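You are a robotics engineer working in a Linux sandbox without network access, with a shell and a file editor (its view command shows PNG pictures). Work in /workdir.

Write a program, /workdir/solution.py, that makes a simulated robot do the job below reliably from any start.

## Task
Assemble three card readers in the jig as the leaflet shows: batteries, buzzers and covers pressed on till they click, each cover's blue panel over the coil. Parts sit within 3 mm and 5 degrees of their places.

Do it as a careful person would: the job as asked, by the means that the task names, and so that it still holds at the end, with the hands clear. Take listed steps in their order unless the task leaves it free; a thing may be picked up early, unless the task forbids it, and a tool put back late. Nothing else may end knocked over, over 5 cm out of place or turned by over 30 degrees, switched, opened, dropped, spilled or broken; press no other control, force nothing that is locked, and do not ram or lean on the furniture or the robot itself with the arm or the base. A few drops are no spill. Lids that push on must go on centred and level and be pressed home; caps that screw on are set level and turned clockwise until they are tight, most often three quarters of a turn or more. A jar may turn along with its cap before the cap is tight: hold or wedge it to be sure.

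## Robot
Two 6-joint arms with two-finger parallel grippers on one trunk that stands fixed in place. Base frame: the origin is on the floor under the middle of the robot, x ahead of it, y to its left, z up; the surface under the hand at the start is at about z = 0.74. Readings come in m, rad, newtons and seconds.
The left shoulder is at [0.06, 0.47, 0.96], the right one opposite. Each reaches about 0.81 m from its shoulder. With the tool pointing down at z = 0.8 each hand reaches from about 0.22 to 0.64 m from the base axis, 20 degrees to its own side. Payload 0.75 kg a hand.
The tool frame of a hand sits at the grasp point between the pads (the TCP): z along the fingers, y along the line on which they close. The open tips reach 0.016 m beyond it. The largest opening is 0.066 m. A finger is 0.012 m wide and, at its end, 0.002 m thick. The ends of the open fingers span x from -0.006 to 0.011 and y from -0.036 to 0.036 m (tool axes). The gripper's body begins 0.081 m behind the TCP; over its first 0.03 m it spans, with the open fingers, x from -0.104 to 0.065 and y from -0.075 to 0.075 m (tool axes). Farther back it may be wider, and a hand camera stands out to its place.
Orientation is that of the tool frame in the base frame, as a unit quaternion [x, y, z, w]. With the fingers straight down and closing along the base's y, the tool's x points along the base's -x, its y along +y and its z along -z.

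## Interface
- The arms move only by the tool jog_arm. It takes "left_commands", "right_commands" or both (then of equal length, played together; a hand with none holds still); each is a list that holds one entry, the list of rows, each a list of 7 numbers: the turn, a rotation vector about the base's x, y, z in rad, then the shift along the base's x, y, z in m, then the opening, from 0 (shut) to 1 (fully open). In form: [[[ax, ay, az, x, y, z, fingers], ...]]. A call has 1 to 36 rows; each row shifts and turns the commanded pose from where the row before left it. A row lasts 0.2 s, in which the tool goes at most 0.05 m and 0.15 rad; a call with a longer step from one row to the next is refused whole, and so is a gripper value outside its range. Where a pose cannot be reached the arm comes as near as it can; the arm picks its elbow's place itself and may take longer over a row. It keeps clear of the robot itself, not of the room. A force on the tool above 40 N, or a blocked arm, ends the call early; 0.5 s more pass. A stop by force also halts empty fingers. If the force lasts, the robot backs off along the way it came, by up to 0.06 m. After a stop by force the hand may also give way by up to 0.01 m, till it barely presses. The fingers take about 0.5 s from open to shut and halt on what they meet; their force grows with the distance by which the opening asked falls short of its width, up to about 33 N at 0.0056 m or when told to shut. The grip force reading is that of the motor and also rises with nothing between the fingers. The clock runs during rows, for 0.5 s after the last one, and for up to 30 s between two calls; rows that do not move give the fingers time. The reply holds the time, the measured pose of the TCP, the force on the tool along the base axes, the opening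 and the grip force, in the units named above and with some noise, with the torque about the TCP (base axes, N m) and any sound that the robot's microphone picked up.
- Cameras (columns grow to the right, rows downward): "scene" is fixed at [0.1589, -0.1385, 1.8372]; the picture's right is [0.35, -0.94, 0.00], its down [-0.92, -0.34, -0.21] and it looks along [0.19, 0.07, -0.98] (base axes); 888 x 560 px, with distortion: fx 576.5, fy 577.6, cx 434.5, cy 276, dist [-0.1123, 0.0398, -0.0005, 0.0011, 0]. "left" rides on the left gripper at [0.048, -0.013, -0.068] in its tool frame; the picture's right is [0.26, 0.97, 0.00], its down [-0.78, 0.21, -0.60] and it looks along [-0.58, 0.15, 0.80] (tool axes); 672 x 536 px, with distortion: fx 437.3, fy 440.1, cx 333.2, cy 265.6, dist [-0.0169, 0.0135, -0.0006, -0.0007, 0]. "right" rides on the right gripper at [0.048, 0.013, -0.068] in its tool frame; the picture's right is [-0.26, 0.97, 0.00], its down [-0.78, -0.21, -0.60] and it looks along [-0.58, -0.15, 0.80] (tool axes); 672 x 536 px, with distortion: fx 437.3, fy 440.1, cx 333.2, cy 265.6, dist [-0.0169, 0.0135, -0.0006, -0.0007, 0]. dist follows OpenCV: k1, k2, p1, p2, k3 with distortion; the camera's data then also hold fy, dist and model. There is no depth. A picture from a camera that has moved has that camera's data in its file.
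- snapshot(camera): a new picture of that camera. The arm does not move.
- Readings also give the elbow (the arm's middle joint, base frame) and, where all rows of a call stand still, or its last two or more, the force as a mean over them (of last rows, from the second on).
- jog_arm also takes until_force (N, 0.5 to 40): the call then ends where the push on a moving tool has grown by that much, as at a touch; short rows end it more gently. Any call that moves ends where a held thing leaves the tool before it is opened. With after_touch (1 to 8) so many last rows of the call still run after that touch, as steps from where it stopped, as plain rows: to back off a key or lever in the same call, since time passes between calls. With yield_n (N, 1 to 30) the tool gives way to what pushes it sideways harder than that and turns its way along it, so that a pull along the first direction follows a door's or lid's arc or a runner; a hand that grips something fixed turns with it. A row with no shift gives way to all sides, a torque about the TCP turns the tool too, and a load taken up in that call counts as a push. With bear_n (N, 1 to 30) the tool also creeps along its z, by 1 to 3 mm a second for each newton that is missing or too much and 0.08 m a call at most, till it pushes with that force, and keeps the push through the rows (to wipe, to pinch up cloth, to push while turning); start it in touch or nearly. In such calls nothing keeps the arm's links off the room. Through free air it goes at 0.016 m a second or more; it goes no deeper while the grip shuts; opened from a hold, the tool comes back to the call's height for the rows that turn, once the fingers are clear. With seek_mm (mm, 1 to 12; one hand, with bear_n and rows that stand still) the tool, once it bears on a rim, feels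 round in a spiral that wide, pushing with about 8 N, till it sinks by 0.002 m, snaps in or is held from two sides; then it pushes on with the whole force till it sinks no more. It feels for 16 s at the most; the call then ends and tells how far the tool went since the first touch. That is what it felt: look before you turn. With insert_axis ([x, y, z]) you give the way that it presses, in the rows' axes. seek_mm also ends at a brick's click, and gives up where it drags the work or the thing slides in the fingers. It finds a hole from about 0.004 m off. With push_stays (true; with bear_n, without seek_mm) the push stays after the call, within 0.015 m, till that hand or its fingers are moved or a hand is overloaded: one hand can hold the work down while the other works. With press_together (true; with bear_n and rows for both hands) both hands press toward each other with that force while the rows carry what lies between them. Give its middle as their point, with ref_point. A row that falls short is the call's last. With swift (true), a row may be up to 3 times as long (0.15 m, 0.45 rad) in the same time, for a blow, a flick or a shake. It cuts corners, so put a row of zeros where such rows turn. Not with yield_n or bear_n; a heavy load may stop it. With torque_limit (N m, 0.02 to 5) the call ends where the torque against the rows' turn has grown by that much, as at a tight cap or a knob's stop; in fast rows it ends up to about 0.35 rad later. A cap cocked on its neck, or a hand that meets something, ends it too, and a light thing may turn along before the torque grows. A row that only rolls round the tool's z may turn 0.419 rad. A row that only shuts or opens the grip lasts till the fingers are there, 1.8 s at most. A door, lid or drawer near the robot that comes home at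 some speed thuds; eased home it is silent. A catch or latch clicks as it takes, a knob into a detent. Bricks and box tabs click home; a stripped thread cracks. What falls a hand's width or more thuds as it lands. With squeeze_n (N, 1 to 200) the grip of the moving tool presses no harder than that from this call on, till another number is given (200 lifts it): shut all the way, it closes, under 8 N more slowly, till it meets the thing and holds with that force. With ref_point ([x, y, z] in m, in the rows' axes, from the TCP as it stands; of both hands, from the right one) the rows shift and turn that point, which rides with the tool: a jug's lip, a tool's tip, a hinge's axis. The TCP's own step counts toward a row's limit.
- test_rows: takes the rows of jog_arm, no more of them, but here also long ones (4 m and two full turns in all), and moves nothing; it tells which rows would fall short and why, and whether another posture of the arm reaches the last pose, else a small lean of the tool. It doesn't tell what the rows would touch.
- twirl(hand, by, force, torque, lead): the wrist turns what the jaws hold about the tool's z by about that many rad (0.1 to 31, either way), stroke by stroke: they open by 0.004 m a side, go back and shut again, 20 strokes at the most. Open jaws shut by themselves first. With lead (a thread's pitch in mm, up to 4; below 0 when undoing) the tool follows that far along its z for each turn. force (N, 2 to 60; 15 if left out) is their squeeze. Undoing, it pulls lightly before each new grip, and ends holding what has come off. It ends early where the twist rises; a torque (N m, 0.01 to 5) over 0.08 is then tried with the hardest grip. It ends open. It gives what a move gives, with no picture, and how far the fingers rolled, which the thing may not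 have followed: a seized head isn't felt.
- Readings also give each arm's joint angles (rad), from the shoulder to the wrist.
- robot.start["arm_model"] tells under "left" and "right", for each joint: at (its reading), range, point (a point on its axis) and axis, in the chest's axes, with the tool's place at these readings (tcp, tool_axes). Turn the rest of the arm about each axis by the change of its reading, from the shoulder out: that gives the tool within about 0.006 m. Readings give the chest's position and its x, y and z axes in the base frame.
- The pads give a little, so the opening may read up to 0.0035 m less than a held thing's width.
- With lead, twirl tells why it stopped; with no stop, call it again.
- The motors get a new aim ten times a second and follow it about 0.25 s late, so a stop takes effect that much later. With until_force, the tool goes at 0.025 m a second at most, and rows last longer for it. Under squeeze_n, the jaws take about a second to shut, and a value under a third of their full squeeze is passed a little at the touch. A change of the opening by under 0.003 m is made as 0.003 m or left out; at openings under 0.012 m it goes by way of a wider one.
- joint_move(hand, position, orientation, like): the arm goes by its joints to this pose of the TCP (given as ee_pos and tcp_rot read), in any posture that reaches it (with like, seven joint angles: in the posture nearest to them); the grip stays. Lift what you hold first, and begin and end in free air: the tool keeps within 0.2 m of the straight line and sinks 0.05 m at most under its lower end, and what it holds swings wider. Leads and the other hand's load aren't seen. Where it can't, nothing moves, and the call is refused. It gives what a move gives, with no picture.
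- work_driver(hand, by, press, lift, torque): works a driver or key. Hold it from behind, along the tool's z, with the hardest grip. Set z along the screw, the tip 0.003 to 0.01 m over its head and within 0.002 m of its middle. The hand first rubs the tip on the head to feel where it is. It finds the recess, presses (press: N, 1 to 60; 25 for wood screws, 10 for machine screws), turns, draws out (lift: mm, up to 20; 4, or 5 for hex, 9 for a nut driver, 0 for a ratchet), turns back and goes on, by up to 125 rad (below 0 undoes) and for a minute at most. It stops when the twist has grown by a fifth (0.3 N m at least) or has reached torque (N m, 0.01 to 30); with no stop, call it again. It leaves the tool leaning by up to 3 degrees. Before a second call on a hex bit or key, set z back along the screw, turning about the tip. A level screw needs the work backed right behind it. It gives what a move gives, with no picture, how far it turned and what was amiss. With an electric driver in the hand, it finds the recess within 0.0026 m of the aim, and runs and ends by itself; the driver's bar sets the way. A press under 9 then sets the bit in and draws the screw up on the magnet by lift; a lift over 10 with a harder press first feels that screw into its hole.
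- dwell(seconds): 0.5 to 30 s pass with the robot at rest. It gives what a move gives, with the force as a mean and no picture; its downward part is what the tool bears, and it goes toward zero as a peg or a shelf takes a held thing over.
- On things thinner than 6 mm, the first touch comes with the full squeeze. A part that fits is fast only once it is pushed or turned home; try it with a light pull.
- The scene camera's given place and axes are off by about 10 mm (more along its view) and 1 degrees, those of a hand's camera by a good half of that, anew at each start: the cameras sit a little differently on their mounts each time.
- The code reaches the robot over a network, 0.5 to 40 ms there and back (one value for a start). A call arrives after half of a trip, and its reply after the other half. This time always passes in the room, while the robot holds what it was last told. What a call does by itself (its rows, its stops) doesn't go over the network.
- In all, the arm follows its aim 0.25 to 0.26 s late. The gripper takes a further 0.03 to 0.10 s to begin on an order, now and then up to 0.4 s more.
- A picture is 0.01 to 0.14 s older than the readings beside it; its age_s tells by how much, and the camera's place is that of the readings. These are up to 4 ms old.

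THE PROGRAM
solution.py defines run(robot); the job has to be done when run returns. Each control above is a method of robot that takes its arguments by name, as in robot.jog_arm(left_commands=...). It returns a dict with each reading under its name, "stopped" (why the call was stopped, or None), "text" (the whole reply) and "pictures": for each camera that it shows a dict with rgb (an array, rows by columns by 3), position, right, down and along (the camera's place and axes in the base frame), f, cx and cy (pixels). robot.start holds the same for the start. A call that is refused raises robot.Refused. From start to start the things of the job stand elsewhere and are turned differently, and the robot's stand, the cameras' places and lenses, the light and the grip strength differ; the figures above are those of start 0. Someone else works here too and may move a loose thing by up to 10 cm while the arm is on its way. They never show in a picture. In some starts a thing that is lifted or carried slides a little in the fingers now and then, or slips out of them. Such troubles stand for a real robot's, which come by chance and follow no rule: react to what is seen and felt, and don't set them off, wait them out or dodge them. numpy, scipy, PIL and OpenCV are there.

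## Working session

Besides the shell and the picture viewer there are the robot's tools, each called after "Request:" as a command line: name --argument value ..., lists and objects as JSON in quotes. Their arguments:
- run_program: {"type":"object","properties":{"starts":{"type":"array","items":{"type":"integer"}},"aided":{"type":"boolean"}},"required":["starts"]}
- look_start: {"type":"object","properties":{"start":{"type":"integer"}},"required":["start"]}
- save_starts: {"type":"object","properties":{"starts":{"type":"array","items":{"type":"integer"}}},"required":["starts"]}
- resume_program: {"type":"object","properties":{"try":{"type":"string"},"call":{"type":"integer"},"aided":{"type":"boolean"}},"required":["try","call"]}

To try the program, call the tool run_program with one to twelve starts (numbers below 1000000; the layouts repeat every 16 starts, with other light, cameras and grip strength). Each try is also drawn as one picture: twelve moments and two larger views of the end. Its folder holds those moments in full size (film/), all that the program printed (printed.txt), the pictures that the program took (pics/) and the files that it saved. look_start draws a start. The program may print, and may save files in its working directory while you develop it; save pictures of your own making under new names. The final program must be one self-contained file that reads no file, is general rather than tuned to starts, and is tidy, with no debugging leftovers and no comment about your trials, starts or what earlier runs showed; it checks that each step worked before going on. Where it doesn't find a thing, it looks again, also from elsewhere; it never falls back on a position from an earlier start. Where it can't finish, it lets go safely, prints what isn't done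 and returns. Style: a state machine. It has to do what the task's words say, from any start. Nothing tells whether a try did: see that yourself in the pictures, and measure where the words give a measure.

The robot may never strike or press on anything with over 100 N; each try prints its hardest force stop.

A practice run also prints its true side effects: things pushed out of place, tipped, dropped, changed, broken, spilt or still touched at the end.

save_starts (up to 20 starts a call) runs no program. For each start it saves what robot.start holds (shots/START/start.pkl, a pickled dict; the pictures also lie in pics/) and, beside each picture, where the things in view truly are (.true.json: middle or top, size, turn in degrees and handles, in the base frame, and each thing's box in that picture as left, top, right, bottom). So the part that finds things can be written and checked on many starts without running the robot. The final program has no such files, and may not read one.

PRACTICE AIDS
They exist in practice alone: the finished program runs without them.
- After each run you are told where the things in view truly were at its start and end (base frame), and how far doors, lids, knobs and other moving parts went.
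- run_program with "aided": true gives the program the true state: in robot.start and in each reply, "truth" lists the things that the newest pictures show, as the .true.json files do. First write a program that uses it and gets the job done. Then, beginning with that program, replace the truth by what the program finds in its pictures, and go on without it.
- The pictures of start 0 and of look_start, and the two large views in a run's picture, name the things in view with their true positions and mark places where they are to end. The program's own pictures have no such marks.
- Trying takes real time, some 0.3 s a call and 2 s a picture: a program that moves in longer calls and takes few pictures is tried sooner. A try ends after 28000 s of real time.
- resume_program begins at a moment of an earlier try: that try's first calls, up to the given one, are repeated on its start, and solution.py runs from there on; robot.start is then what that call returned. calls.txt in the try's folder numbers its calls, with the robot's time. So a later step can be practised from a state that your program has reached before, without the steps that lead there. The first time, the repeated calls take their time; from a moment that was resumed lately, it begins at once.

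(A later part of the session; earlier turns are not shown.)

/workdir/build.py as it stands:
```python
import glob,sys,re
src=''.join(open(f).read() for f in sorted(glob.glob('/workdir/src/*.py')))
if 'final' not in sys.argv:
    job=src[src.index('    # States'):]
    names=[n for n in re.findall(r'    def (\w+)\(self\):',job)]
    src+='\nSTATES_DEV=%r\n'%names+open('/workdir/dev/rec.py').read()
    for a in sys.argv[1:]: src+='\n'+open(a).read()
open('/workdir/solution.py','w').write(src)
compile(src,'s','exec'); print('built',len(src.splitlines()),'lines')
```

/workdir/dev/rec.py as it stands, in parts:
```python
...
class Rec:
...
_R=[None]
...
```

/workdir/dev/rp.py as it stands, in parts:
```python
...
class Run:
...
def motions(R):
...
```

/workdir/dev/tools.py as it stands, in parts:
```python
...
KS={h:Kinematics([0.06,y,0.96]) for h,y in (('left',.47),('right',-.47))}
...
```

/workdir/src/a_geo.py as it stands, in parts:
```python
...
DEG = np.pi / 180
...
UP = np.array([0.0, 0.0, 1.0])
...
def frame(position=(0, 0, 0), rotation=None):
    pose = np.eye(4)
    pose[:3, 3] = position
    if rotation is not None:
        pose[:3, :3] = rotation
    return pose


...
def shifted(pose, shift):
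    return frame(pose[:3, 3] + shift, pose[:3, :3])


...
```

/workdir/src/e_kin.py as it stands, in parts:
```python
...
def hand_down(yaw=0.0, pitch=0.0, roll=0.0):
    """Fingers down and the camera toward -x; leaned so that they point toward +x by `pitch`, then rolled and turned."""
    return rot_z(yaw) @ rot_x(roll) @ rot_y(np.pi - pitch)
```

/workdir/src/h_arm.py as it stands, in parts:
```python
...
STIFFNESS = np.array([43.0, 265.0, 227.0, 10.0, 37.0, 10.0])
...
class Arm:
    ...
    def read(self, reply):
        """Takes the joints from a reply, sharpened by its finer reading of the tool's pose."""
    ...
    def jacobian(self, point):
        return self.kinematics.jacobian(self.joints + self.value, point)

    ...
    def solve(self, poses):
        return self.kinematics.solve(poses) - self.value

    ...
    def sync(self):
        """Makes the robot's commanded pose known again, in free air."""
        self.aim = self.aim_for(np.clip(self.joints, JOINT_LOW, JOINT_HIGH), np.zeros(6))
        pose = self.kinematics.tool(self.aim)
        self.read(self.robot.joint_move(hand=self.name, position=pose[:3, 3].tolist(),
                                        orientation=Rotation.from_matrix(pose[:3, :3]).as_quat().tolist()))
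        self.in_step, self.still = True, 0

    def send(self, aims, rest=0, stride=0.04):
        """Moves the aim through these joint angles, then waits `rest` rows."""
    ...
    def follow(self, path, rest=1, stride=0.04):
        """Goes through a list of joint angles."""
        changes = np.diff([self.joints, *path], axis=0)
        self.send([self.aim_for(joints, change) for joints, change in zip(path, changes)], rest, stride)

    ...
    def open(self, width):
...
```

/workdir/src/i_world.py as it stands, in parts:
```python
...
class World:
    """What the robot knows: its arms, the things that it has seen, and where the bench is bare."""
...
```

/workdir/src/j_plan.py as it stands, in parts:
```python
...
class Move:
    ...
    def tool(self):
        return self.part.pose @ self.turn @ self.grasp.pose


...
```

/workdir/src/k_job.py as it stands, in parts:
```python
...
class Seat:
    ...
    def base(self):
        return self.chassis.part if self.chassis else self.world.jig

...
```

```bash
cd /workdir && ./pl 007_start1 | sed -n '230,520p' | grep -v -E "^    (open|held|look)" ; ls runs/007_start1 runs/007_start1/film
```

```text
    settle 4 [-0.3  0.3  0.8  0.0  0.1  0.0]
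[#319 404s cpu58] INSERT 
  lowered [ 0.6 -0.1  0.6  0.2 -0.3 -0.1]
  pressed 4 [ 0.7  0.2  0.1  0.3 -0.3 -0.1] 0
  pressed 8 [ 0.4 -0.1 -0.1  0.3 -0.3 -0.1] 0
    #323 None ['heard: snap']
  pressed 13 [ 0.6 -0.1 -1.2  0.4 -0.3 -0.2] 0
  pressed 19 [ 0.4 -0.1 -1.4  0.6 -0.1 -0.3] 0
  pressed 26 [-0.0  0.1 -1.8  0.7 -0.0 -0.5] 0
[#326 413s cpu58] RELEASE 
  seated (True, True, True) [ 0.2  0.2  0.7  0.5 -0.1  0.7]
[#329 416s cpu59] APPROACH right batt(586,-262) pitch -15 -> nest 2 cost 0.3
[#332 425s cpu59] GRIP 
    settle 1 [-1.2  0.2  0.0  0.2  0.1 -0.0]
    settle 1 [ 0.0  0.4 -0.1  0.1 -0.2 -0.0]
    settle 3 [ 0.2  0.4  1.2  0.1 -0.3  0.3]
[#345 436s cpu59] ALIGN 
no best tool
    unseen #347 batt(477,-12)
    settle 0 [-0.2 -0.2  0.6  0.0  0.2 -0.2]
    settle 5 [ 0.2  0.4 -1.0  0.1 -0.0 -0.2]
[#355 446s cpu60] INSERT 
  lowered [-1.8  0.5  7.0 -0.0  0.6 -0.0]
  pressed 4 [-1.7  0.3  7.0  0.6  0.1  0.3] 0
  pressed 8 [-1.3  0.0  6.6  1.8 -0.9  1.3] 0
  pressed 13 [-0.6 -0.1  6.3  2.6 -2.0  0.7] 0
  pressed 19 [ 0.5  0.0  6.2  4.3 -3.7  1.6] 0
  pressed 26 [ 1.0  0.1  5.8  6.1 -5.4  2.2] 0
[#362 454s cpu60] RELEASE 
  seated (True, True, True) [ 0.1 -0.2  0.4  0.9 -0.9 -0.1]
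[#365 457s cpu61] APPROACH left buzz(317,46) pitch 0 -> nest 0 cost 0.3
[#368 467s cpu62] GRIP 
    settle 4 [ 0.1  0.5 -0.1 -0.1 -0.1 -0.0]
    settle 0 [ 0.2  0.4 -0.2 -0.1  0.1  0.1]
    settle 2 [-0.2  0.0  0.4  0.3 -0.1  0.1]
[#382 479s cpu62] ALIGN 
    settle 5 [ 0.1  0.7 -0.4  0.0 -0.1  0.1]
    settle 4 [ 0.3 -0.4  0.3 -0.0 -0.1 -0.1]
[#396 492s cpu63] INSERT 
  lowered [-0.6 -0.3 -1.4  0.0  0.1 -0.2]
  pressed 4 [-0.9 -0.9 -3.4 -0.2  0.1  0.1] 0
  pressed 8 [-0.8 -1.1 -3.8 -0.5 -0.3  0.5] 0
  pressed 13 [-0.9 -1.1 -4.3 -1.0 -0.9  1.3] 0
  pressed 19 [-0.7 -1.0 -4.8 -1.6 -1.7  2.2] 0
  pressed 26 [-0.2 -1.6 -5.1 -2.3 -2.7  3.2] 0
[#403 501s cpu63] RELEASE 
  seated (True, True, True) [-0.4 -0.2  0.4 -0.2 -0.3 -0.0]
[#406 504s cpu64] APPROACH right buzz(579,-342) pitch -10 -> nest 2 cost 0.4
[#409 513s cpu65] GRIP 
    settle 3 [ 0.0 -0.4 -0.1 -0.3  0.1  0.1]
    settle 1 [-0.4 -0.1 -0.7 -0.2  0.2 -0.4]
    settle 1 [ 0.4 -0.5  0.3 -0.1 -0.2 -0.1]
[#422 524s cpu65] ALIGN 
    settle 5 [ 0.5  1.3  1.2  0.3 -0.2  0.0]
    settle 5 [-0.6 -0.0  0.3 -0.2  0.3 -0.1]
[#437 539s cpu66] INSERT 
  lowered [-0.7  2.8  3.9  0.5  0.3 -0.4]
  pressed 4 [-0.3  2.9  3.2  0.5  0.3 -0.5] 0
  pressed 8 [ 0.1  2.7  2.9  0.5  0.3 -0.5] 0
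  pressed 13 [ 0.3  2.1  2.6  0.3  0.3 -0.5] 0
    #442 None ['heard: snap']
  pressed 19 [ 0.7  1.9  1.4  0.3  0.2 -0.5] 0
  pressed 26 [ 1.2  1.0  0.3 -0.1  0.2 -0.6] 0
[#444 547s cpu66] RELEASE 
  seated (True, True, True) [ 0.3 -0.2 -1.1  1.6 -0.2 -0.0]
[#447 550s cpu66] APPROACH right buzz(427,-292) pitch -25 -> nest 1 cost 1.0
[#449 556s cpu67] GRIP 
    settle 0 [-0.4  0.6 -0.4 -0.0  0.6  0.1]
    settle 0 [-0.5  0.4 -0.4 -0.1  0.6  0.3]
    settle 3 [ 0.2 -0.1  0.3  0.1  0.2  0.1]
[#460 565s cpu67] ALIGN 
    unseen #462 batt(476,-15)
    settle 5 [ 0.6  0.2  0.8  0.1 -0.5 -0.0]
    unseen #470 batt(476,-15)
    unseen #470 buzz(474,-40)
    settle 2 [-0.3 -0.2 -0.2  0.0  0.1 -0.1]
[#472 582s cpu68] INSERT 
  lowered [ 1.1 -0.5  0.0  0.1 -0.0  0.0]
  pressed 4 [ 1.1 -0.5 -0.3 -0.1  0.1 -0.2] 0
  pressed 8 [ 0.9 -0.6 -0.4 -0.5  0.6 -0.4] 0
  pressed 13 [ 1.1 -0.8 -0.3 -1.2  1.0 -0.7] 0
  pressed 19 [ 2.0 -2.6 -1.3 -2.3  1.4 -1.3] 0
  pressed 26 [ 4.0 -6.3 -4.2 -3.8  1.2 -2.0] 0
[#479 593s cpu68] RELEASE 
    unseen #482 buzz(474,-40)
  seated (True, True, True) [-0.1  0.1  0.3 -0.1 -0.2  0.0]
[#482 596s cpu71] APPROACH right cove(326,-106) pitch -20 -> nest 2 cost 0.5
[#484 606s cpu71] GRIP 
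    settle 1 [-0.9  0.3 -0.8 -0.0  0.5  0.1]
    settle 0 [-0.7  0.4 -0.7 -0.1  0.6  0.1]
    settle 3 [-0.1  0.2  0.6 -0.0  0.1  0.2]
[#496 617s cpu72] ALIGN 
    settle 2 [-0.2 -0.2 -0.7 -0.1 -0.0 -0.1]
    settle 3 [ 0.0  0.1 -0.7  0.2 -0.1 -0.1]
[#506 631s cpu73] INSERT 
  lowered [-0.4  0.9  1.0  0.4  0.2  0.2]
  pressed 4 [-0.2  0.6  0.8 -0.2  0.6 -0.2] 0
  pressed 8 [-0.0  0.6  0.5 -0.7  1.0 -0.4] 0
    #510 None ['heard: snap']
  pressed 13 [ 0.4  0.2 -0.5 -1.5  1.7 -0.5] 0
  pressed 19 [ 0.8 -0.3 -0.7 -2.5  2.5 -0.9] 0
  pressed 26 [ 0.9 -1.1 -1.7 -3.8  3.6 -1.5] 0
[#513 641s cpu73] RELEASE 
    unseen #516 chas(506,-27)
  seated (True, False, True) [ 0.1  0.1 -0.1  0.3  0.7 -0.2]
[#516 643s cpu76] APPROACH right cove(508,-174) pitch 0 -> spot [340.0 -10.0] cost 6.0
[#518 653s cpu76] GRIP 
    settle 0 [-0.6 -0.1 -0.9 -0.1  0.3 -0.1]
    settle 0 [-0.2  0.3 -0.2 -0.0  0.3 -0.1]
    settle 3 [-0.6 -0.3 -0.5 -0.1  0.3  0.2]
[#529 662s cpu77] SET_DOWN 
    settle 4 [-0.4  0.4  0.4  0.2  0.0 -0.0]
[#541 680s cpu79] APPROACH left cove(339,-10) pitch 0 -> nest 0 cost 0.0
[#544 694s cpu80] GRIP 
    settle 0 [ 0.2 -0.3 -0.3 -0.4  0.3  0.2]
    settle 0 [-0.2 -0.0 -0.4 -0.3  0.3  0.2]
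    settle 3 [ 0.6 -0.8 -0.5 -0.4 -0.0  0.1]
[#555 704s cpu80] ALIGN 
    settle 5 [-0.2 -0.4  0.3 -0.1  0.0  0.1]
    settle 5 [-0.6  1.0 -0.7  0.1 -0.1  0.3]
[#570 721s cpu81] INSERT 
  lowered [-0.3  0.8  0.2  0.2  0.1  0.1]
  pressed 4 [-0.1  1.0  0.1  0.3  0.0  0.1] 0
  pressed 8 [-0.2  0.9 -0.2  0.6 -0.2  0.1] 0
  pressed 13 [-0.9  0.6 -0.3  0.5  0.0  0.1] 0
    #575 None ['heard: snap']
  pressed 19 [-0.8  0.4 -1.3  0.4  0.1  0.1] 0
  pressed 26 [-0.8  0.5 -1.6  0.5  0.1  0.0] 0
[#577 731s cpu81] RELEASE 
    unseen #580 chas(506,153)
  seated (True, False, True) [-0.8  0.6 -0.5  0.3  0.1  0.2]
[#580 734s cpu82] APPROACH right cove(387,-389) pitch 0 -> spot [340.0 -10.0] cost 6.2
[#583 741s cpu83] GRIP 
    settle 1 [-1.2 -0.8 -0.5 -0.2  0.6 -0.0]
    settle 3 [ 0.6  0.3 -0.5  0.2 -0.1  0.4]
    settle 0 [ 0.3  0.3  0.3  0.2 -0.0  0.1]
[#595 751s cpu83] SET_DOWN 
    settle 2 [ 0.7  0.2  0.8  0.0 -0.2 -0.1]
[#605 767s cpu84] APPROACH left cove(339,-9) pitch -10 -> nest 1 cost 0.2
[#608 781s cpu85] GRIP 
    settle 1 [-0.7  0.4 -2.0  0.3  0.2 -0.1]
    settle 0 [-0.6  0.2 -1.6  0.2  0.2 -0.1]
    settle 3 [ 0.1  0.1 -0.1 -0.0 -0.0 -0.2]
[#620 792s cpu85] ALIGN 
    settle 5 [-0.6  0.2 -0.6  0.1  0.1  0.1]
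    settle 4 [-0.0  0.2 -0.0  0.1 -0.0  0.0]
[#634 804s cpu86] INSERT 
  lowered [-0.9 -0.9  1.0 -0.1  0.0  0.2]
  pressed 4 [-0.7 -0.7  0.8 -0.2 -0.3  0.2] 0
  pressed 8 [-0.8 -1.2  0.6 -0.4 -0.3  0.4] 0
  pressed 13 [-1.0 -1.5  0.4 -0.9 -0.7  0.1] 0
    #639 None ['heard: snap']
  pressed 19 [-0.9 -1.3 -0.5 -1.2 -1.1 -0.0] 0
  pressed 26 [-0.7 -1.8 -0.9 -1.9 -1.7  0.4] 0
[#641 815s cpu86] RELEASE 
    unseen #644 chas(506,62)
  seated (True, False, True) [-1.1 -0.8  0.1  0.4  0.1  0.0]
[#644 817s cpu87] FINISH 
END t=824 calls=645 cpu=87
runs/007_start1:
calls.txt
film
film.png
log.pkl
pics
printed.txt
solution.py

runs/007_start1/film:
00_0s.png
01_41s.png
02_67s.png
03_102s.png
04_150s.png
05_190s.png
06_268s.png
07_342s.png
08_472s.png
09_657s.png
10_731s.png
11_824s.png
```

View /workdir/runs/007_start1/film.png

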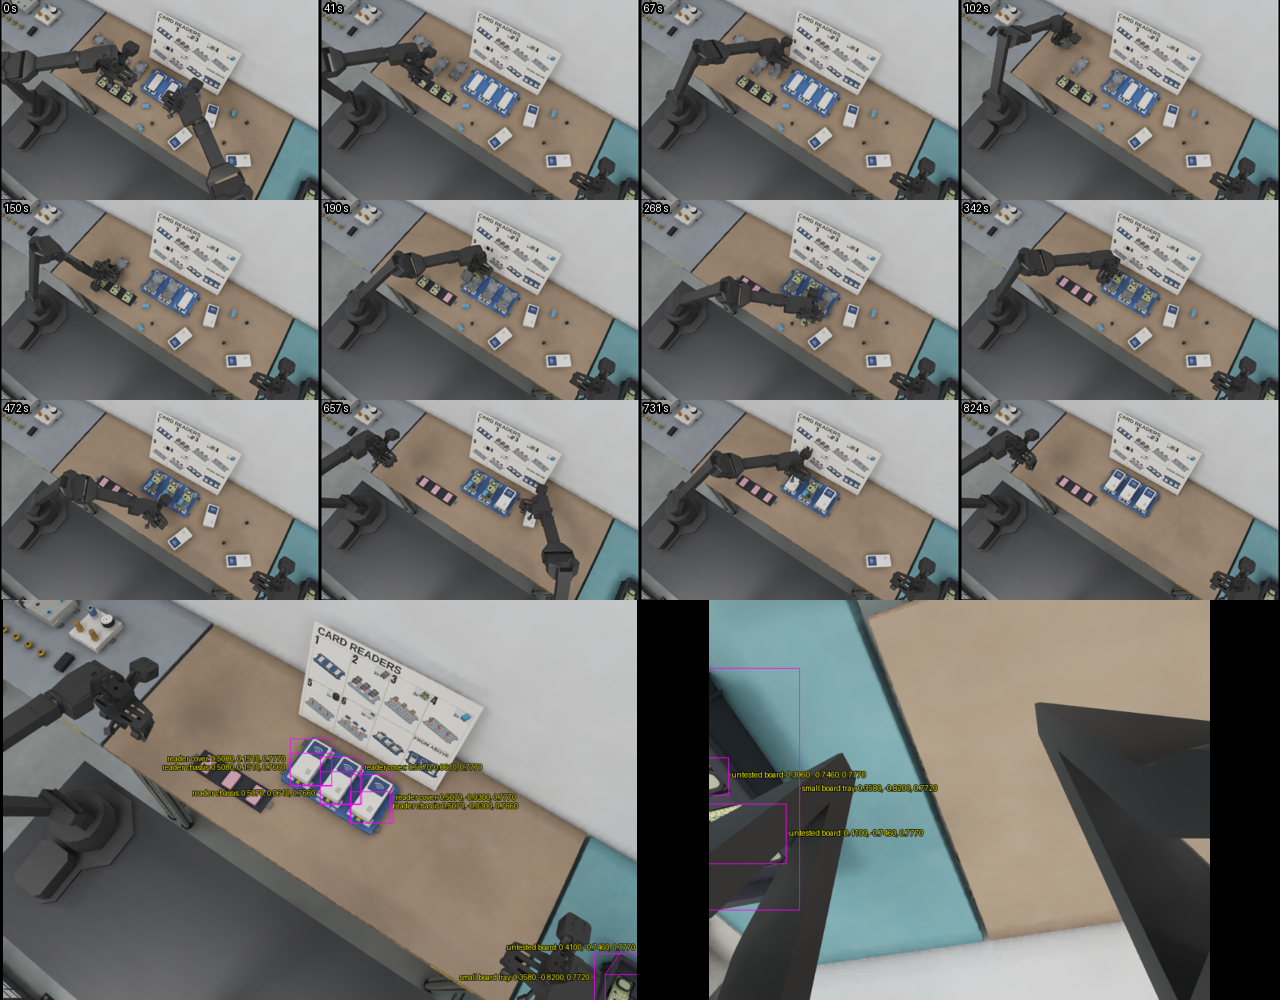

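```bash
cd /workdir && cat > dev/n1.py <<'E'
exec(open('/workdir/dev/rp.py').read())
np.set_printoptions(precision=1,floatmode='fixed',linewidth=220)
R=Run(sys.argv[1]); M=motions(R); a,b=int(sys.argv[2]),int(sys.argv[3])
f=lambda v:' '.join('%6.1f'%x for x in v*1e3)
for m in M:
    if a<=m['n']<=b: print('%3d %-6s r%-2d daim %s | dq %s | q-aim %s'%(m['n'],m['state'][:6],m['rows'],f(m['aim']-m['aim0']),f(m['q']-m['q0']),f(m['q']-m['aim'])))
E
python3 dev/n1.py 007_start1 138 154; python3 dev/n1.py 007_start1 231 248;  python3 dev/n1.py 007_start1 346 358; python3 dev/n1.py 007_start1 423 440
```

```text
138 align  r11 daim   77.5  537.1 -1037.1   22.6  528.9  162.4 | dq   77.2  514.1 -1034.3   21.1  533.8  158.8 | q-aim   -1.5    9.2   12.9   -1.7    1.8   -1.6
140 align  r4  daim   -5.1   24.8   50.6   -3.2  -77.6   -6.6 | dq    0.3   26.2   33.3   -0.3  -74.8   -0.1 | q-aim    4.0   10.6   -4.5    1.2    4.6    4.9
141 align  r1  daim    0.1  -19.5   -0.3   -0.2    3.6    0.2 | dq   -0.6   -0.2    6.0    0.2    0.9   -1.7 | q-aim    3.3   29.9    1.8    1.6    1.9    3.0
142 align  r1  daim   -1.2   -4.7  -15.7   -0.4   -4.1   -1.1 | dq   -3.5   -0.7   -2.4    2.1   -7.9   -5.2 | q-aim    1.0   34.0   15.1    4.1   -1.9   -1.1
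143 align  r1  daim    5.4    4.3   -0.0   -2.0    8.1    7.2 | dq    0.1    0.5   -4.0   -3.8    7.0    4.2 | q-aim   -4.4   30.2   11.2    2.3   -3.0   -4.1
144 align  r1  daim    0.6    7.3   13.8    6.6   -1.6   -6.4 | dq    0.7   -0.4    6.5    6.8   -0.2   -4.3 | q-aim   -4.3   22.5    3.9    2.6   -1.7   -2.0
145 align  r1  daim   -2.0   -4.1  -15.5   -8.1   -4.1    7.1 | dq   -0.0   -0.5  -18.8   -6.6    4.3    9.6 | q-aim   -2.3   26.2    0.7    4.1    6.7    0.5
146 align  r2  daim    0.0    0.0    0.0    0.0    0.0    0.0 | dq    0.2   -0.2    0.3   -0.5   -5.5   -2.3 | q-aim   -2.1   26.0    1.0    3.6    1.3   -1.8
148 align  r2  daim    5.8   22.9   11.6   -8.9    1.4    2.7 | dq    2.9    2.9   16.6   -4.9   -4.0    3.7 | q-aim   -5.0    6.0    6.0    7.5   -4.1   -0.8
149 align  r1  daim    0.6    1.1  -14.3   -1.7    0.7   -6.8 | dq    0.1   10.6  -14.8   -4.3    9.4   -3.8 | q-aim   -5.6   15.5    5.5    5.0    4.6    2.3
150 align  r1  daim    0.5  -32.2   12.4    6.5   -4.5    6.8 | dq    1.1   -1.1    2.9    1.9   -5.5    1.7 | q-aim   -5.0   46.5   -4.0    0.4    3.6   -2.8
151 align  r1  daim   -2.7   -3.0    2.6   -6.1    3.3   -3.4 | dq   -0.0   -5.9    7.4    0.1   -5.0    0.4 | q-aim   -2.4   43.6    0.8    6.6   -4.7    1.0
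152 insert r11 daim    0.2   45.8    3.9   -0.3  -24.4   -1.3 | dq    0.7    6.2    7.8   -4.6  -15.8    2.9 | q-aim   -1.8    4.0    4.7    2.3    3.9    5.2
153 insert r2  daim    0.7   -0.4   10.8   -0.6    2.7    5.1 | dq   -0.1    0.7   -1.1   -0.0    0.5   -0.0 | q-aim   -2.7    5.2   -7.3    2.8    1.7    0.1
154 insert r1  daim   -0.1  -23.4  -13.2   -0.2    0.2   -0.0 | dq    0.3   -0.2   -0.3    0.1    0.8    0.1 | q-aim   -2.2   28.3    5.7    3.1    2.2    0.2
231 align  r8  daim -247.0  306.4 -655.3  119.9  345.6 -186.7 | dq -247.3  273.9 -650.7  118.5  356.2 -183.1 | q-aim   -0.3    5.4   16.9   -0.5    1.0    3.5
233 align  r4  daim    1.9   35.5   27.8  -10.0  -54.4   22.9 | dq    0.5   38.0   14.6   -8.4  -44.0   15.4 | q-aim   -1.7    7.9    3.6    1.1   11.4   -4.0
234 align  r2  daim    1.2   -0.3  -13.3    5.3   -0.5   -5.4 | dq    0.6    0.6   -7.6   10.1   -5.0   -5.2 | q-aim   -2.3    8.8    9.3    5.9    6.9   -3.8
235 align  r1  daim   -3.2    0.9    6.5   -7.4   -0.1    6.4 | dq   -0.7    0.0   11.4   -7.4  -12.4    7.0 | q-aim    0.2    7.9   14.2    5.9   -5.5   -3.2
236 align  r1  daim    2.8  -33.4   -2.3    6.0    4.7   -6.2 | dq    1.2   -4.1    0.5    3.9    7.4   -3.2 | q-aim   -1.4   37.1   17.0    3.8   -2.8   -0.3
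237 align  r1  daim   -4.2   34.4   -4.1   -6.5   -0.4    2.3 | dq   -2.1   -1.5    2.6   -3.9   -5.7    0.2 | q-aim    0.7    1.3   23.7    6.4   -8.1   -2.3
238 align  r1  daim    4.8    2.2   -1.3    6.6   -0.4    2.7 | dq    0.4    4.2   -1.8   -0.0    0.0   -0.3 | q-aim   -3.8    3.2   23.2   -0.2   -7.6   -5.3
239 align  r2  daim    0.0    0.0    0.0    0.0    0.0    0.0 | dq    0.1    0.2   -0.1    0.0   -0.2    0.0 | q-aim   -3.7    3.4   23.1   -0.2   -7.8   -5.2
241 align  r1  daim    2.6    1.3    2.2  -14.7   -9.3    8.5 | dq    1.1    7.9  -11.7   -4.7    2.0    1.6 | q-aim   -5.3   10.0    9.2    9.8    3.5  -12.1
242 align  r1  daim    1.2  -34.1   14.1   -1.6    3.6    2.3 | dq    2.6   -7.9   20.4   -5.2   -7.0    6.8 | q-aim   -3.9   36.2   15.5    6.2   -7.1   -7.7
243 align  r2  daim   -3.5   12.3  -10.9    3.1   -1.8    2.1 | dq    0.0   -0.5  -12.9    3.1    4.1    1.9 | q-aim   -0.4   23.4   13.4    6.2   -1.1   -7.8
244 align  r1  daim   -0.1   19.8   13.9   -3.2   -2.1   -7.4 | dq    1.5   -0.4   12.5  -10.3   -4.2    7.0 | q-aim    1.2    3.2   12.0   -0.9   -3.2    6.5
245 align  r1  daim   -1.3   -5.0  -13.3    7.1   -0.2   -0.8 | dq   -0.4    1.6   -4.3    6.9   -3.2   -3.0 | q-aim    2.0    9.7   21.0   -1.2   -6.1    4.3
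246 insert r5  daim   -0.8   22.1   -3.1   -8.7  -18.7   10.0 | dq   -1.7   14.4  -13.6    2.1   -4.7   -6.0 | q-aim    1.1    2.1   10.4    9.6    7.9  -11.7
247 insert r4  daim    2.1    7.6   10.6   38.6   14.3  -11.3 | dq   -3.5   -0.7   -0.4   12.1   -0.2   -8.1 | q-aim   -4.5   -6.3   -0.5  -16.9   -6.7   -8.5
248 insert r1  daim   -3.5  -26.4  -13.6  -18.4   -7.2   -8.1 | dq   -0.5    1.3   -6.9    3.2    4.3   -3.9 | q-aim   -1.5   21.4    6.1    4.7    4.8   -4.3
346 align  r11 daim  433.9  242.8 -501.5   83.2  237.1  721.5 | dq  436.9  225.1 -515.4   76.9  238.7  722.9 | q-aim    3.0   23.9   -3.0   -8.2    4.6   -0.5
348 align  r4  daim   -1.3   43.2   41.4    3.4  -63.5  -24.9 | dq   -2.2   33.1   36.9    5.5  -61.2  -22.6 | q-aim    2.0   13.9   -7.5   -6.2    6.9    1.7
349 align  r1  daim    0.0    0.0    0.0    0.0    0.0    0.0 | dq   -0.0    0.7   -0.1    0.1   -0.3   -0.0 | q-aim    2.0   14.6   -7.7   -6.1    6.6    1.7
351 align  r1  daim   -6.1   16.2  -33.2   16.7   18.9   -9.6 | dq   -4.6   20.4  -32.6   12.2   21.5  -10.0 | q-aim    3.5   18.8   -7.0  -10.6    9.2    1.3
352 align  r1  daim   -1.4    6.8  -17.7    3.3   10.8   12.0 | dq   -3.0    1.7   -1.8    8.3   -1.6    2.9 | q-aim    2.0   13.7    8.8   -5.6   -3.2   -7.7
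353 align  r1  daim    3.8    1.7   -2.6   -6.6    3.5    2.4 | dq    0.1    1.0   -2.0   -3.0    2.2    8.9 | q-aim   -1.8   13.0    9.4   -2.0   -4.5   -1.2
354 align  r1  daim    0.3    2.1   -3.6    6.3    4.6   -7.2 | dq   -0.1   10.3  -24.4   -1.7   18.0    2.1 | q-aim   -2.2   21.2  -11.3  -10.0    8.8    8.0
355 align  r1  daim    0.3    4.9   -0.1    0.7    8.3    1.4 | dq    0.3   -0.6    1.8    1.5    5.0   -4.0 | q-aim   -2.1   15.8   -9.3   -9.3    5.6    2.6
356 insert r5  daim   -1.3   12.1    6.2    1.4  -24.3   -5.2 | dq   -1.1    4.0   -1.9   10.2   -9.6   -1.9 | q-aim   -2.0    7.6  -17.4   -0.6   20.3    5.9
357 insert r3  daim   -1.7    0.5   -2.8  -29.2   14.9    5.7 | dq    4.8   -3.6    3.9  -14.0   -2.6   -0.2 | q-aim    4.5    3.5  -10.7   14.6    2.9    0.0
358 insert r3  daim    0.0    9.2    5.5  -32.9    1.2    0.7 | dq    8.9   -4.4    3.4  -27.8   -1.8   -7.1 | q-aim   13.4  -10.2  -12.9   19.6   -0.1   -7.8
423 align  r15 daim  523.5  102.0 -233.2   92.9  -15.2 -1155.6 | dq  524.8   66.0 -227.1   90.6  -14.9 -1148.5 | q-aim    2.3    3.6   17.8    0.6   -0.6    3.5
425 align  r4  daim   -6.6   38.9   25.7    4.8  -47.1    5.9 | dq   -5.3   46.9   12.7    3.5  -40.2    1.6 | q-aim    3.5   11.5    4.8   -0.7    6.3   -0.8
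426 align  r2  daim    3.0  -31.2  -14.0   -0.1    0.1   -3.2 | dq   -1.0   -0.4   -9.5    2.1   -1.5   -0.5 | q-aim   -0.5   42.3    9.3    1.5    4.7    2.0
427 align  r1  daim    2.0   -0.9   14.7   -6.3   -0.0   -0.1 | dq   -0.3   -2.6    5.7    0.4   -3.3   -3.6 | q-aim   -2.7   40.7    0.3    8.3    1.4   -1.6
428 align  r1  daim    0.6    7.0  -13.9   -0.5    4.1    5.5 | dq    0.1   -0.3   -3.5   -1.9    3.6    0.4 | q-aim   -3.2   33.4   10.6    6.9    0.9   -6.7
429 align  r1  daim    0.7   16.0   14.0    5.5   -3.6    1.2 | dq    0.2   -0.1   -1.4    1.3    0.4    1.1 | q-aim   -3.7   17.3   -4.8    2.6    4.9   -6.8
430 align  r1  daim    0.5    5.2    1.0   -4.7   -1.0    0.6 | dq    0.4    1.8    3.6   -1.1    0.8    0.6 | q-aim   -3.7   14.0   -2.2    6.2    6.7   -6.8
431 align  r2  daim    0.0    0.0    0.0    0.0    0.0    0.0 | dq    0.6    0.2    0.2   -3.1   -1.0    3.6 | q-aim   -3.2   14.2   -2.0    3.1    5.7   -3.2
433 align  r3  daim  -28.3   72.6 -150.4   91.1  143.8  -75.1 | dq  -23.2   68.3 -138.0   81.1  135.9  -64.8 | q-aim    1.9    9.9   10.4   -6.8   -2.3    7.2
434 align  r1  daim   -2.6   34.3  -65.6    4.0   54.3    1.2 | dq   -1.4   37.9  -73.3    8.3   61.8   -6.7 | q-aim    3.1   13.5    2.7   -2.5    5.3   -0.7
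435 align  r1  daim   -0.9   15.3  -31.9    0.9   25.1    7.5 | dq   -1.5   14.2  -29.7    3.7   23.2    7.0 | q-aim    2.6   12.4    4.9    0.4    3.4   -1.2
436 align  r1  daim    1.8    7.0  -13.1   -7.2   10.8   -7.8 | dq   -0.4    6.4  -13.2   -1.9    9.2   -5.3 | q-aim    0.4   11.7    4.8    5.7    1.8    1.3
437 align  r1  daim    1.1    3.5   -5.7    0.9    5.5    6.7 | dq   -0.1    2.3   -0.9   -1.9   -0.0    0.1 | q-aim   -0.9   10.5    9.6    2.9   -3.8   -5.3
438 insert r4  daim    0.4   15.9   -2.6    4.8  -15.5    0.8 | dq   -1.2   10.6  -10.6   -1.7   -5.0    8.3 | q-aim   -2.4    5.3    1.5   -3.6    6.7    2.2
439 insert r3  daim   -2.4    3.1   13.4   -4.2    6.1    3.9 | dq   -0.5   -0.0    2.2   -0.2   -1.8   -0.1 | q-aim   -0.5    2.1   -9.7    0.4   -1.2   -1.7
440 insert r3  daim    0.0    9.0    5.4    2.1    1.5    0.0 | dq   -0.3   -0.7    2.3    0.4   -0.4   -0.1 | q-aim   -0.8   -7.6  -12.8   -1.3   -3.1   -1.8
```

```bash
cd /workdir && cat > dev/n2.py <<'E'
exec(open('/workdir/dev/rp.py').read())
np.set_printoptions(precision=1,floatmode='fixed',linewidth=220)
R=Run(sys.argv[1]); M=motions(R); a,b=int(sys.argv[2]),int(sys.argv[3])
f=lambda v,s=1e3:' '.join('%5.1f'%x for x in v*s)
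for m in M:
    r=R.by[m['n']]['reply']; h=m['h']; J=KS[h].jacobian(m['q']); m['tau']=J.T@np.r_[r[h+'_force'],r[h+'_torque']]
# regress
S=[m for m in M if m['state'] in('align','grip','approach','survey','set_down') and m['q'][2]>1.2]
for j in range(6):
    x=np.array([(m['q']-m['aim'])[j] for m in S]); y=np.array([m['tau'][j] for m in S]); A=np.c_[x,np.ones(len(x))]
    c=np.linalg.lstsq(A,y,rcond=None)[0]; print(j,'K',c[0].round(1),'c',c[1].round(3),'res',np.std(y-A@c).round(3),'sd tau',y.std().round(3))
K=STIFFNESS
for m in M:
    if a<=m['n']<=b:
        print('%3d r%-2d el%.2f dq %s | q-aim %s | tau/K %s'%(m['n'],m['rows'],m['q'][2],f(m['q']-m['q0']),f(m['q']-m['aim']),f(m['tau']/K)))
E
python3 dev/n2.py 007_start1 231 246; python3 dev/n2.py 007_start1 346 356 | tail -n +7;python3 dev/n2.py 007_start1 138 152 | tail -n +7; python3 - <<'E'
exec(open('/workdir/dev/rp.py').read())
R=Run('007_start1'); print(R.by[240-1]['reply']['text'])
E
```

```text
0 K 14.2 c 0.027 res 0.358 sd tau 0.361
1 K 54.3 c -0.767 res 0.83 sd tau 1.061
2 K 160.2 c -0.703 res 1.331 sd tau 1.759
3 K 2.6 c -0.004 res 0.126 sd tau 0.127
4 K -9.7 c 0.012 res 1.134 sd tau 1.136
5 K -0.1 c -0.001 res 0.046 sd tau 0.046
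231 r8  el0.78 dq -247.3 273.9 -650.7 118.5 356.2 -183.1 | q-aim  -0.3   5.4  16.9  -0.5   1.0   3.5 | tau/K -42.9   3.9  13.4 -12.0  72.0  -1.4
233 r4  el0.80 dq   0.5  38.0  14.6  -8.4 -44.0  15.4 | q-aim  -1.7   7.9   3.6   1.1  11.4  -4.0 | tau/K -16.2  -0.4   9.7  13.0  64.5   4.3
234 r2  el0.79 dq   0.6   0.6  -7.6  10.1  -5.0  -5.2 | q-aim  -2.3   8.8   9.3   5.9   6.9  -3.8 | tau/K -34.2   1.2  10.7 -16.1  64.8  -3.9
235 r1  el0.80 dq  -0.7   0.0  11.4  -7.4 -12.4   7.0 | q-aim   0.2   7.9  14.2   5.9  -5.5  -3.2 | tau/K  -0.7   0.7   5.8  23.1  31.9   2.7
236 r1  el0.80 dq   1.2  -4.1   0.5   3.9   7.4  -3.2 | q-aim  -1.4  37.1  17.0   3.8  -2.8  -0.3 | tau/K  13.2   6.1  -6.8   5.8 -63.5   2.7
237 r1  el0.81 dq  -2.1  -1.5   2.6  -3.9  -5.7   0.2 | q-aim   0.7   1.3  23.7   6.4  -8.1  -2.3 | tau/K -20.5  -2.0   5.8  -3.3  44.6   3.5
238 r1  el0.80 dq   0.4   4.2  -1.8  -0.0   0.0  -0.3 | q-aim  -3.8   3.2  23.2  -0.2  -7.6  -5.3 | tau/K -33.5   1.9  10.3  -1.4  58.8   1.8
239 r2  el0.80 dq   0.1   0.2  -0.1   0.0  -0.2   0.0 | q-aim  -3.7   3.4  23.1  -0.2  -7.8  -5.2 | tau/K -21.4   1.1   9.0   6.3  52.9   3.6
241 r1  el0.79 dq   1.1   7.9 -11.7  -4.7   2.0   1.6 | q-aim  -5.3  10.0   9.2   9.8   3.5 -12.1 | tau/K -28.6   6.3  15.2  24.9  73.0   3.7
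242 r1  el0.81 dq   2.6  -7.9  20.4  -5.2  -7.0   6.8 | q-aim  -3.9  36.2  15.5   6.2  -7.1  -7.7 | tau/K  18.0  -2.7 -16.4 -16.4 -91.0   3.6
243 r2  el0.80 dq   0.0  -0.5 -12.9   3.1   4.1   1.9 | q-aim  -0.4  23.4  13.4   6.2  -1.1  -7.8 | tau/K -29.3   7.9  10.3  -1.7  36.6  -5.0
244 r1  el0.81 dq   1.5  -0.4  12.5 -10.3  -4.2   7.0 | q-aim   1.2   3.2  12.0  -0.9  -3.2   6.5 | tau/K  -2.4  -6.4  -6.0 -17.3 -13.5   1.4
245 r1  el0.81 dq  -0.4   1.6  -4.3   6.9  -3.2  -3.0 | q-aim   2.0   9.7  21.0  -1.2  -6.1   4.3 | tau/K  28.4  -4.1  -5.7  -3.4 -20.8  -6.9
246 r5  el0.79 dq  -1.7  14.4 -13.6   2.1  -4.7  -6.0 | q-aim   1.1   2.1  10.4   9.6   7.9 -11.7 | tau/K -16.6  -7.4   9.1  -7.3  83.6 -13.1
346 r11 el0.49 dq 436.9 225.1 -515.4  76.9 238.7 722.9 | q-aim   3.0  23.9  -3.0  -8.2   4.6  -0.5 | tau/K   0.6  -4.6  -7.6  15.9 -41.2  -1.3
348 r4  el0.53 dq  -2.2  33.1  36.9   5.5 -61.2 -22.6 | q-aim   2.0  13.9  -7.5  -6.2   6.9   1.7 | tau/K  15.9  -6.0  -4.1  24.3  -3.2  -1.7
349 r1  el0.53 dq  -0.0   0.7  -0.1   0.1  -0.3  -0.0 | q-aim   2.0  14.6  -7.7  -6.1   6.6   1.7 | tau/K  -3.9  -4.4  -2.9  -5.9  -1.1  -1.0
351 r1  el0.50 dq  -4.6  20.4 -32.6  12.2  21.5 -10.0 | q-aim   3.5  18.8  -7.0 -10.6   9.2   1.3 | tau/K   2.7  -2.3  -0.1  -5.5  12.7  -3.4
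352 r1  el0.49 dq  -3.0   1.7  -1.8   8.3  -1.6   2.9 | q-aim   2.0  13.7   8.8  -5.6  -3.2  -7.7 | tau/K   3.8  -5.8  -6.0  15.3 -21.3  -3.2
353 r1  el0.49 dq   0.1   1.0  -2.0  -3.0   2.2   8.9 | q-aim  -1.8  13.0   9.4  -2.0  -4.5  -1.2 | tau/K  13.4   6.2  10.0  -2.2  55.2  -3.4
354 r1  el0.47 dq  -0.1  10.3 -24.4  -1.7  18.0   2.1 | q-aim  -2.2  21.2 -11.3 -10.0   8.8   8.0 | tau/K  17.1   6.9  13.8 -27.0  87.0  -6.4
355 r1  el0.47 dq   0.3  -0.6   1.8   1.5   5.0  -4.0 | q-aim  -2.1  15.8  -9.3  -9.3   5.6   2.6 | tau/K  -6.0  -1.6   0.2 -17.4   9.0   0.7
356 r5  el0.47 dq  -1.1   4.0  -1.9  10.2  -9.6  -1.9 | q-aim  -2.0   7.6 -17.4  -0.6  20.3   5.9 | tau/K   9.5 -16.7   0.7  27.9  91.8   2.8
138 r11 el0.90 dq  77.2 514.1 -1034.3  21.1 533.8 158.8 | q-aim  -1.5   9.2  12.9  -1.7   1.8  -1.6 | tau/K  -1.3   5.3  16.8 -10.4  79.4  -5.7
140 r4  el0.94 dq   0.3  26.2  33.3  -0.3 -74.8  -0.1 | q-aim   4.0  10.6  -4.5   1.2   4.6   4.9 | tau/K  13.7  -5.0  -2.5  12.7   5.6  -2.6
141 r1  el0.94 dq  -0.6  -0.2   6.0   0.2   0.9  -1.7 | q-aim   3.3  29.9   1.8   1.6   1.9   3.0 | tau/K   0.8  -2.2  -9.2   7.8 -45.2   1.0
142 r1  el0.94 dq  -3.5  -0.7  -2.4   2.1  -7.9  -5.2 | q-aim   1.0  34.0  15.1   4.1  -1.9  -1.1 | tau/K   1.3   3.3  -3.8  -2.5 -30.0  -0.5
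143 r1  el0.94 dq   0.1   0.5  -4.0  -3.8   7.0   4.2 | q-aim  -4.4  30.2  11.2   2.3  -3.0  -4.1 | tau/K  -5.8   3.9   0.1  -1.2 -13.7   0.3
144 r1  el0.94 dq   0.7  -0.4   6.5   6.8  -0.2  -4.3 | q-aim  -4.3  22.5   3.9   2.6  -1.7  -2.0 | tau/K  -4.4  -0.6  -3.7  -7.2 -21.2   1.2
145 r1  el0.93 dq  -0.0  -0.5 -18.8  -6.6   4.3   9.6 | q-aim  -2.3  26.2   0.7   4.1   6.7   0.5 | tau/K  10.9  -1.6  -4.9   8.4 -20.1  -0.7
146 r2  el0.93 dq   0.2  -0.2   0.3  -0.5  -5.5  -2.3 | q-aim  -2.1  26.0   1.0   3.6   1.3  -1.8 | tau/K   7.9   3.9   6.0  19.6  18.0   2.8
148 r2  el0.94 dq   2.9   2.9  16.6  -4.9  -4.0   3.7 | q-aim  -5.0   6.0   6.0   7.5  -4.1  -0.8 | tau/K  11.8  -6.7  -6.6  24.3 -11.9   3.6
149 r1  el0.93 dq   0.1  10.6 -14.8  -4.3   9.4  -3.8 | q-aim  -5.6  15.5   5.5   5.0   4.6   2.3 | tau/K  -4.2   4.1  13.1   6.4  64.0   5.0
150 r1  el0.93 dq   1.1  -1.1   2.9   1.9  -5.5   1.7 | q-aim  -5.0  46.5  -4.0   0.4   3.6  -2.8 | tau/K  -8.0  -2.4 -17.4 -13.2 -91.1  -1.5
151 r1  el0.94 dq  -0.0  -5.9   7.4   0.1  -5.0   0.4 | q-aim  -2.4  43.6   0.8   6.6  -4.7   1.0 | tau/K  -8.7  -2.1 -17.3 -11.6 -91.2   1.6
152 r11 el0.95 dq   0.7   6.2   7.8  -4.6 -15.8   2.9 | q-aim  -1.8   4.0   4.7   2.3   3.9   5.2 | tau/K  -4.4  -5.2   8.9  -2.6  67.4   7.2
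t: 305.3
left_ee_pos: [0.2803, 0.4647, 0.97]
left_tcp_rot: [-0.008, 1.0, -0.016, 0.008]
left_force: [2.3, 0.1, 0.1]
left_mean force: [2.18, -0.47, -0.61]
left_torque: [0.04, -0.02, -0.02]
left_gripper_width: 0.05
left_grip_force: 0.0
left_joint angles: [-0.003, -0.426, 0.0, 2.295, 0.033, 1.257, 0.0]
left_elbow: [-0.0099, 0.4699, 1.2581]
right_ee_pos: [0.5167, -0.0276, 0.7913]
right_tcp_rot: [0.973, 0.022, 0.229, 0.014]
right_force: [-6.9, -8.7, 2.4]
right_mean force: [-7.53, -9.04, 2.25]
right_torque: [0.08, -0.02, 0.0]
right_gripper_width: 0.0408
right_grip_force: 29.9
right_joint angles: [0.881, 1.056, 0.0, 0.803, -0.428, 1.031, -2.129]
right_elbow: [0.2448, -0.2461, 1.0558]
right joints allow a turn about the tool's z of: [5.061, -0.873]
chest position: [-0.0001, 0.0001, 0.9602]
chest axes: [[1.0, 0.0, 0.0], [0.0, 1.0, 0.0], [0.0, 0.0, 1.0]]
```

```bash
cd /workdir && cat > dev/x1.py <<'E'
def run(robot):
    R=_R[0]=Rec(robot); W=World(R); arm=W.arms[0]; out=[]
    def rec(tag): out.append((tag,arm.aim.copy(),arm.joints.copy(),R._t))
    arm.sync(); W.arms[1].sync(); W.arms[1].follow([W.arms[1].solve(frame([0.28,-0.47,0.97],hand_down()))])
    rng=np.random.default_rng(1)
    try:
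      for name,pose in (('A',frame([0.47,0.15,0.83],hand_down(0,5*DEG))),('B',frame([0.50,0.0,0.83],hand_down(-20*DEG,20*DEG)))):
        q=arm.solve(pose); print(name,q); arm.follow([arm.solve(shifted(pose,0.05*UP)),q],rest=2); base=arm.aim.copy()
        if name=='A':
          for j,st in ((0,1),(2,2),(3,2),(4,2)):
            for k in list(range(1,8))+list(range(6,-5,-1)):
                a=base.copy(); a[j]+=k*st*1e-3; arm.send([a],rest=1); rec(('stair',name,j,k))
            arm.send([base],rest=1)
        for k in range(1,13):
            arm.send([arm.solve(shifted(arm.kinematics.tool(base),-k*0.001*UP))],rest=1); rec(('down',name,k))
        for size in (1,2):
          for k in range(10):
            d=rng.normal(size=3)*0.001*(k>2); a=arm.solve(shifted(arm.kinematics.tool(base),d))
            pre=a+size*np.array([8,-40,-12,12,20,12])*1e-3
            arm.send([pre,pre+1e-5,a],rest=1,stride=0.004*size); rec(('appr',name,size,k))
            if k>6: arm.send([],rest=2); rec(('rest',name,size,k))
        for k in range(6):
            d=rng.normal(size=3)*0.001*(k>1); a=arm.solve(shifted(arm.kinematics.tool(base),d)); arm.aim=a; p=arm.kinematics.tool(a)
            arm.read(R.joint_move(hand='left',position=p[:3,3].tolist(),orientation=Rotation.from_matrix(p[:3,:3]).as_quat().tolist())); rec(('jm',name,k))
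    except BaseException: print(traceback.format_exc())
    pickle.dump(out,open('out.pkl','wb'))
E
python3 build.py dev/x1.py && python3 - <<'E'
exec(open('/workdir/dev/tools.py').read())
for p in (frame([0.47,0.15,0.83],hand_down(0,5*DEG)),frame([0.50,0.0,0.83],hand_down(-20*DEG,20*DEG))): print(KS['left'].solve(p))
E
```

```text
built 1826 lines
[-0.684  0.679  1.33   0.063  1.066 -0.712]
[-0.871  1.026  0.702  0.191  1.115 -0.581]
```

Request:
run_program --starts '[6]'

```text
start 6: the program ran to its end; ended at 278 s after 169 calls; force stops 0; side effects: none; picture: runs/008_start6/film.png
truly, at the start (base frame, m): reader chassis middle [0.47, 0.144, 0.749], turned 55.0 degrees; reader board middle [0.313, 0.228, 0.756], turned -93.0 degrees; reader chassis middle [0.299, 0.351, 0.749], turned 164.0 degrees; reader board middle [0.313, 0.15, 0.756], turned -88.0 degrees; reader chassis middle [0.421, 0.303, 0.749], turned -7.0 degrees; reader board middle [0.313, 0.072, 0.756], turned -86.0 degrees; battery pack middle [0.321, -0.085, 0.747], turned -140.0 degrees; buzzer middle [0.392, -0.394, 0.747], turned -101.0 degrees; reader cover middle [0.339, -0.336, 0.75], turned -92.0 degrees; battery pack middle [0.341, -0.469, 0.747], turned -46.0 degrees; buzzer middle [0.59, -0.37, 0.747], turned -172.0 degrees; reader cover middle [0.46, -0.385, 0.75], turned -8.0 degrees; battery pack middle [0.31, -0.224, 0.747], turned -135.0 degrees; buzzer middle [0.26, -0.118, 0.747], turned -178.0 degrees; reader cover middle [0.442, -0.571, 0.75], turned 33.0 degrees; leaflet middle [0.611, -0.088, 0.887], turned -90.0 degrees
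truly, at the end (base frame, m): reader chassis middle [0.47, 0.144, 0.749], turned 55.0 degrees; reader board middle [0.313, 0.228, 0.756], turned -93.0 degrees; reader chassis middle [0.299, 0.351, 0.749], turned 164.0 degrees; reader board middle [0.313, 0.15, 0.756], turned -88.0 degrees; reader chassis middle [0.421, 0.303, 0.749], turned -7.0 degrees; reader board middle [0.313, 0.072, 0.756], turned -86.0 degrees; battery pack middle [0.321, -0.085, 0.747], turned -140.0 degrees; buzzer middle [0.392, -0.394, 0.747], turned -101.0 degrees; reader cover middle [0.339, -0.336, 0.75], turned -92.0 degrees; battery pack middle [0.341, -0.469, 0.747], turned -46.0 degrees; buzzer middle [0.59, -0.37, 0.747], turned -172.0 degrees; reader cover middle [0.46, -0.385, 0.75], turned -8.0 degrees; battery pack middle [0.31, -0.224, 0.747], turned -135.0 degrees; buzzer middle [0.26, -0.118, 0.747], turned -178.0 degrees; reader cover middle [0.442, -0.571, 0.75], turned 33.0 degrees; leaflet middle [0.611, -0.088, 0.887], turned -90.0 degrees
A [-0.7  0.7  1.3  0.1  1.1 -0.7]
B [-0.9  1.0  0.7  0.2  1.1 -0.6]
```

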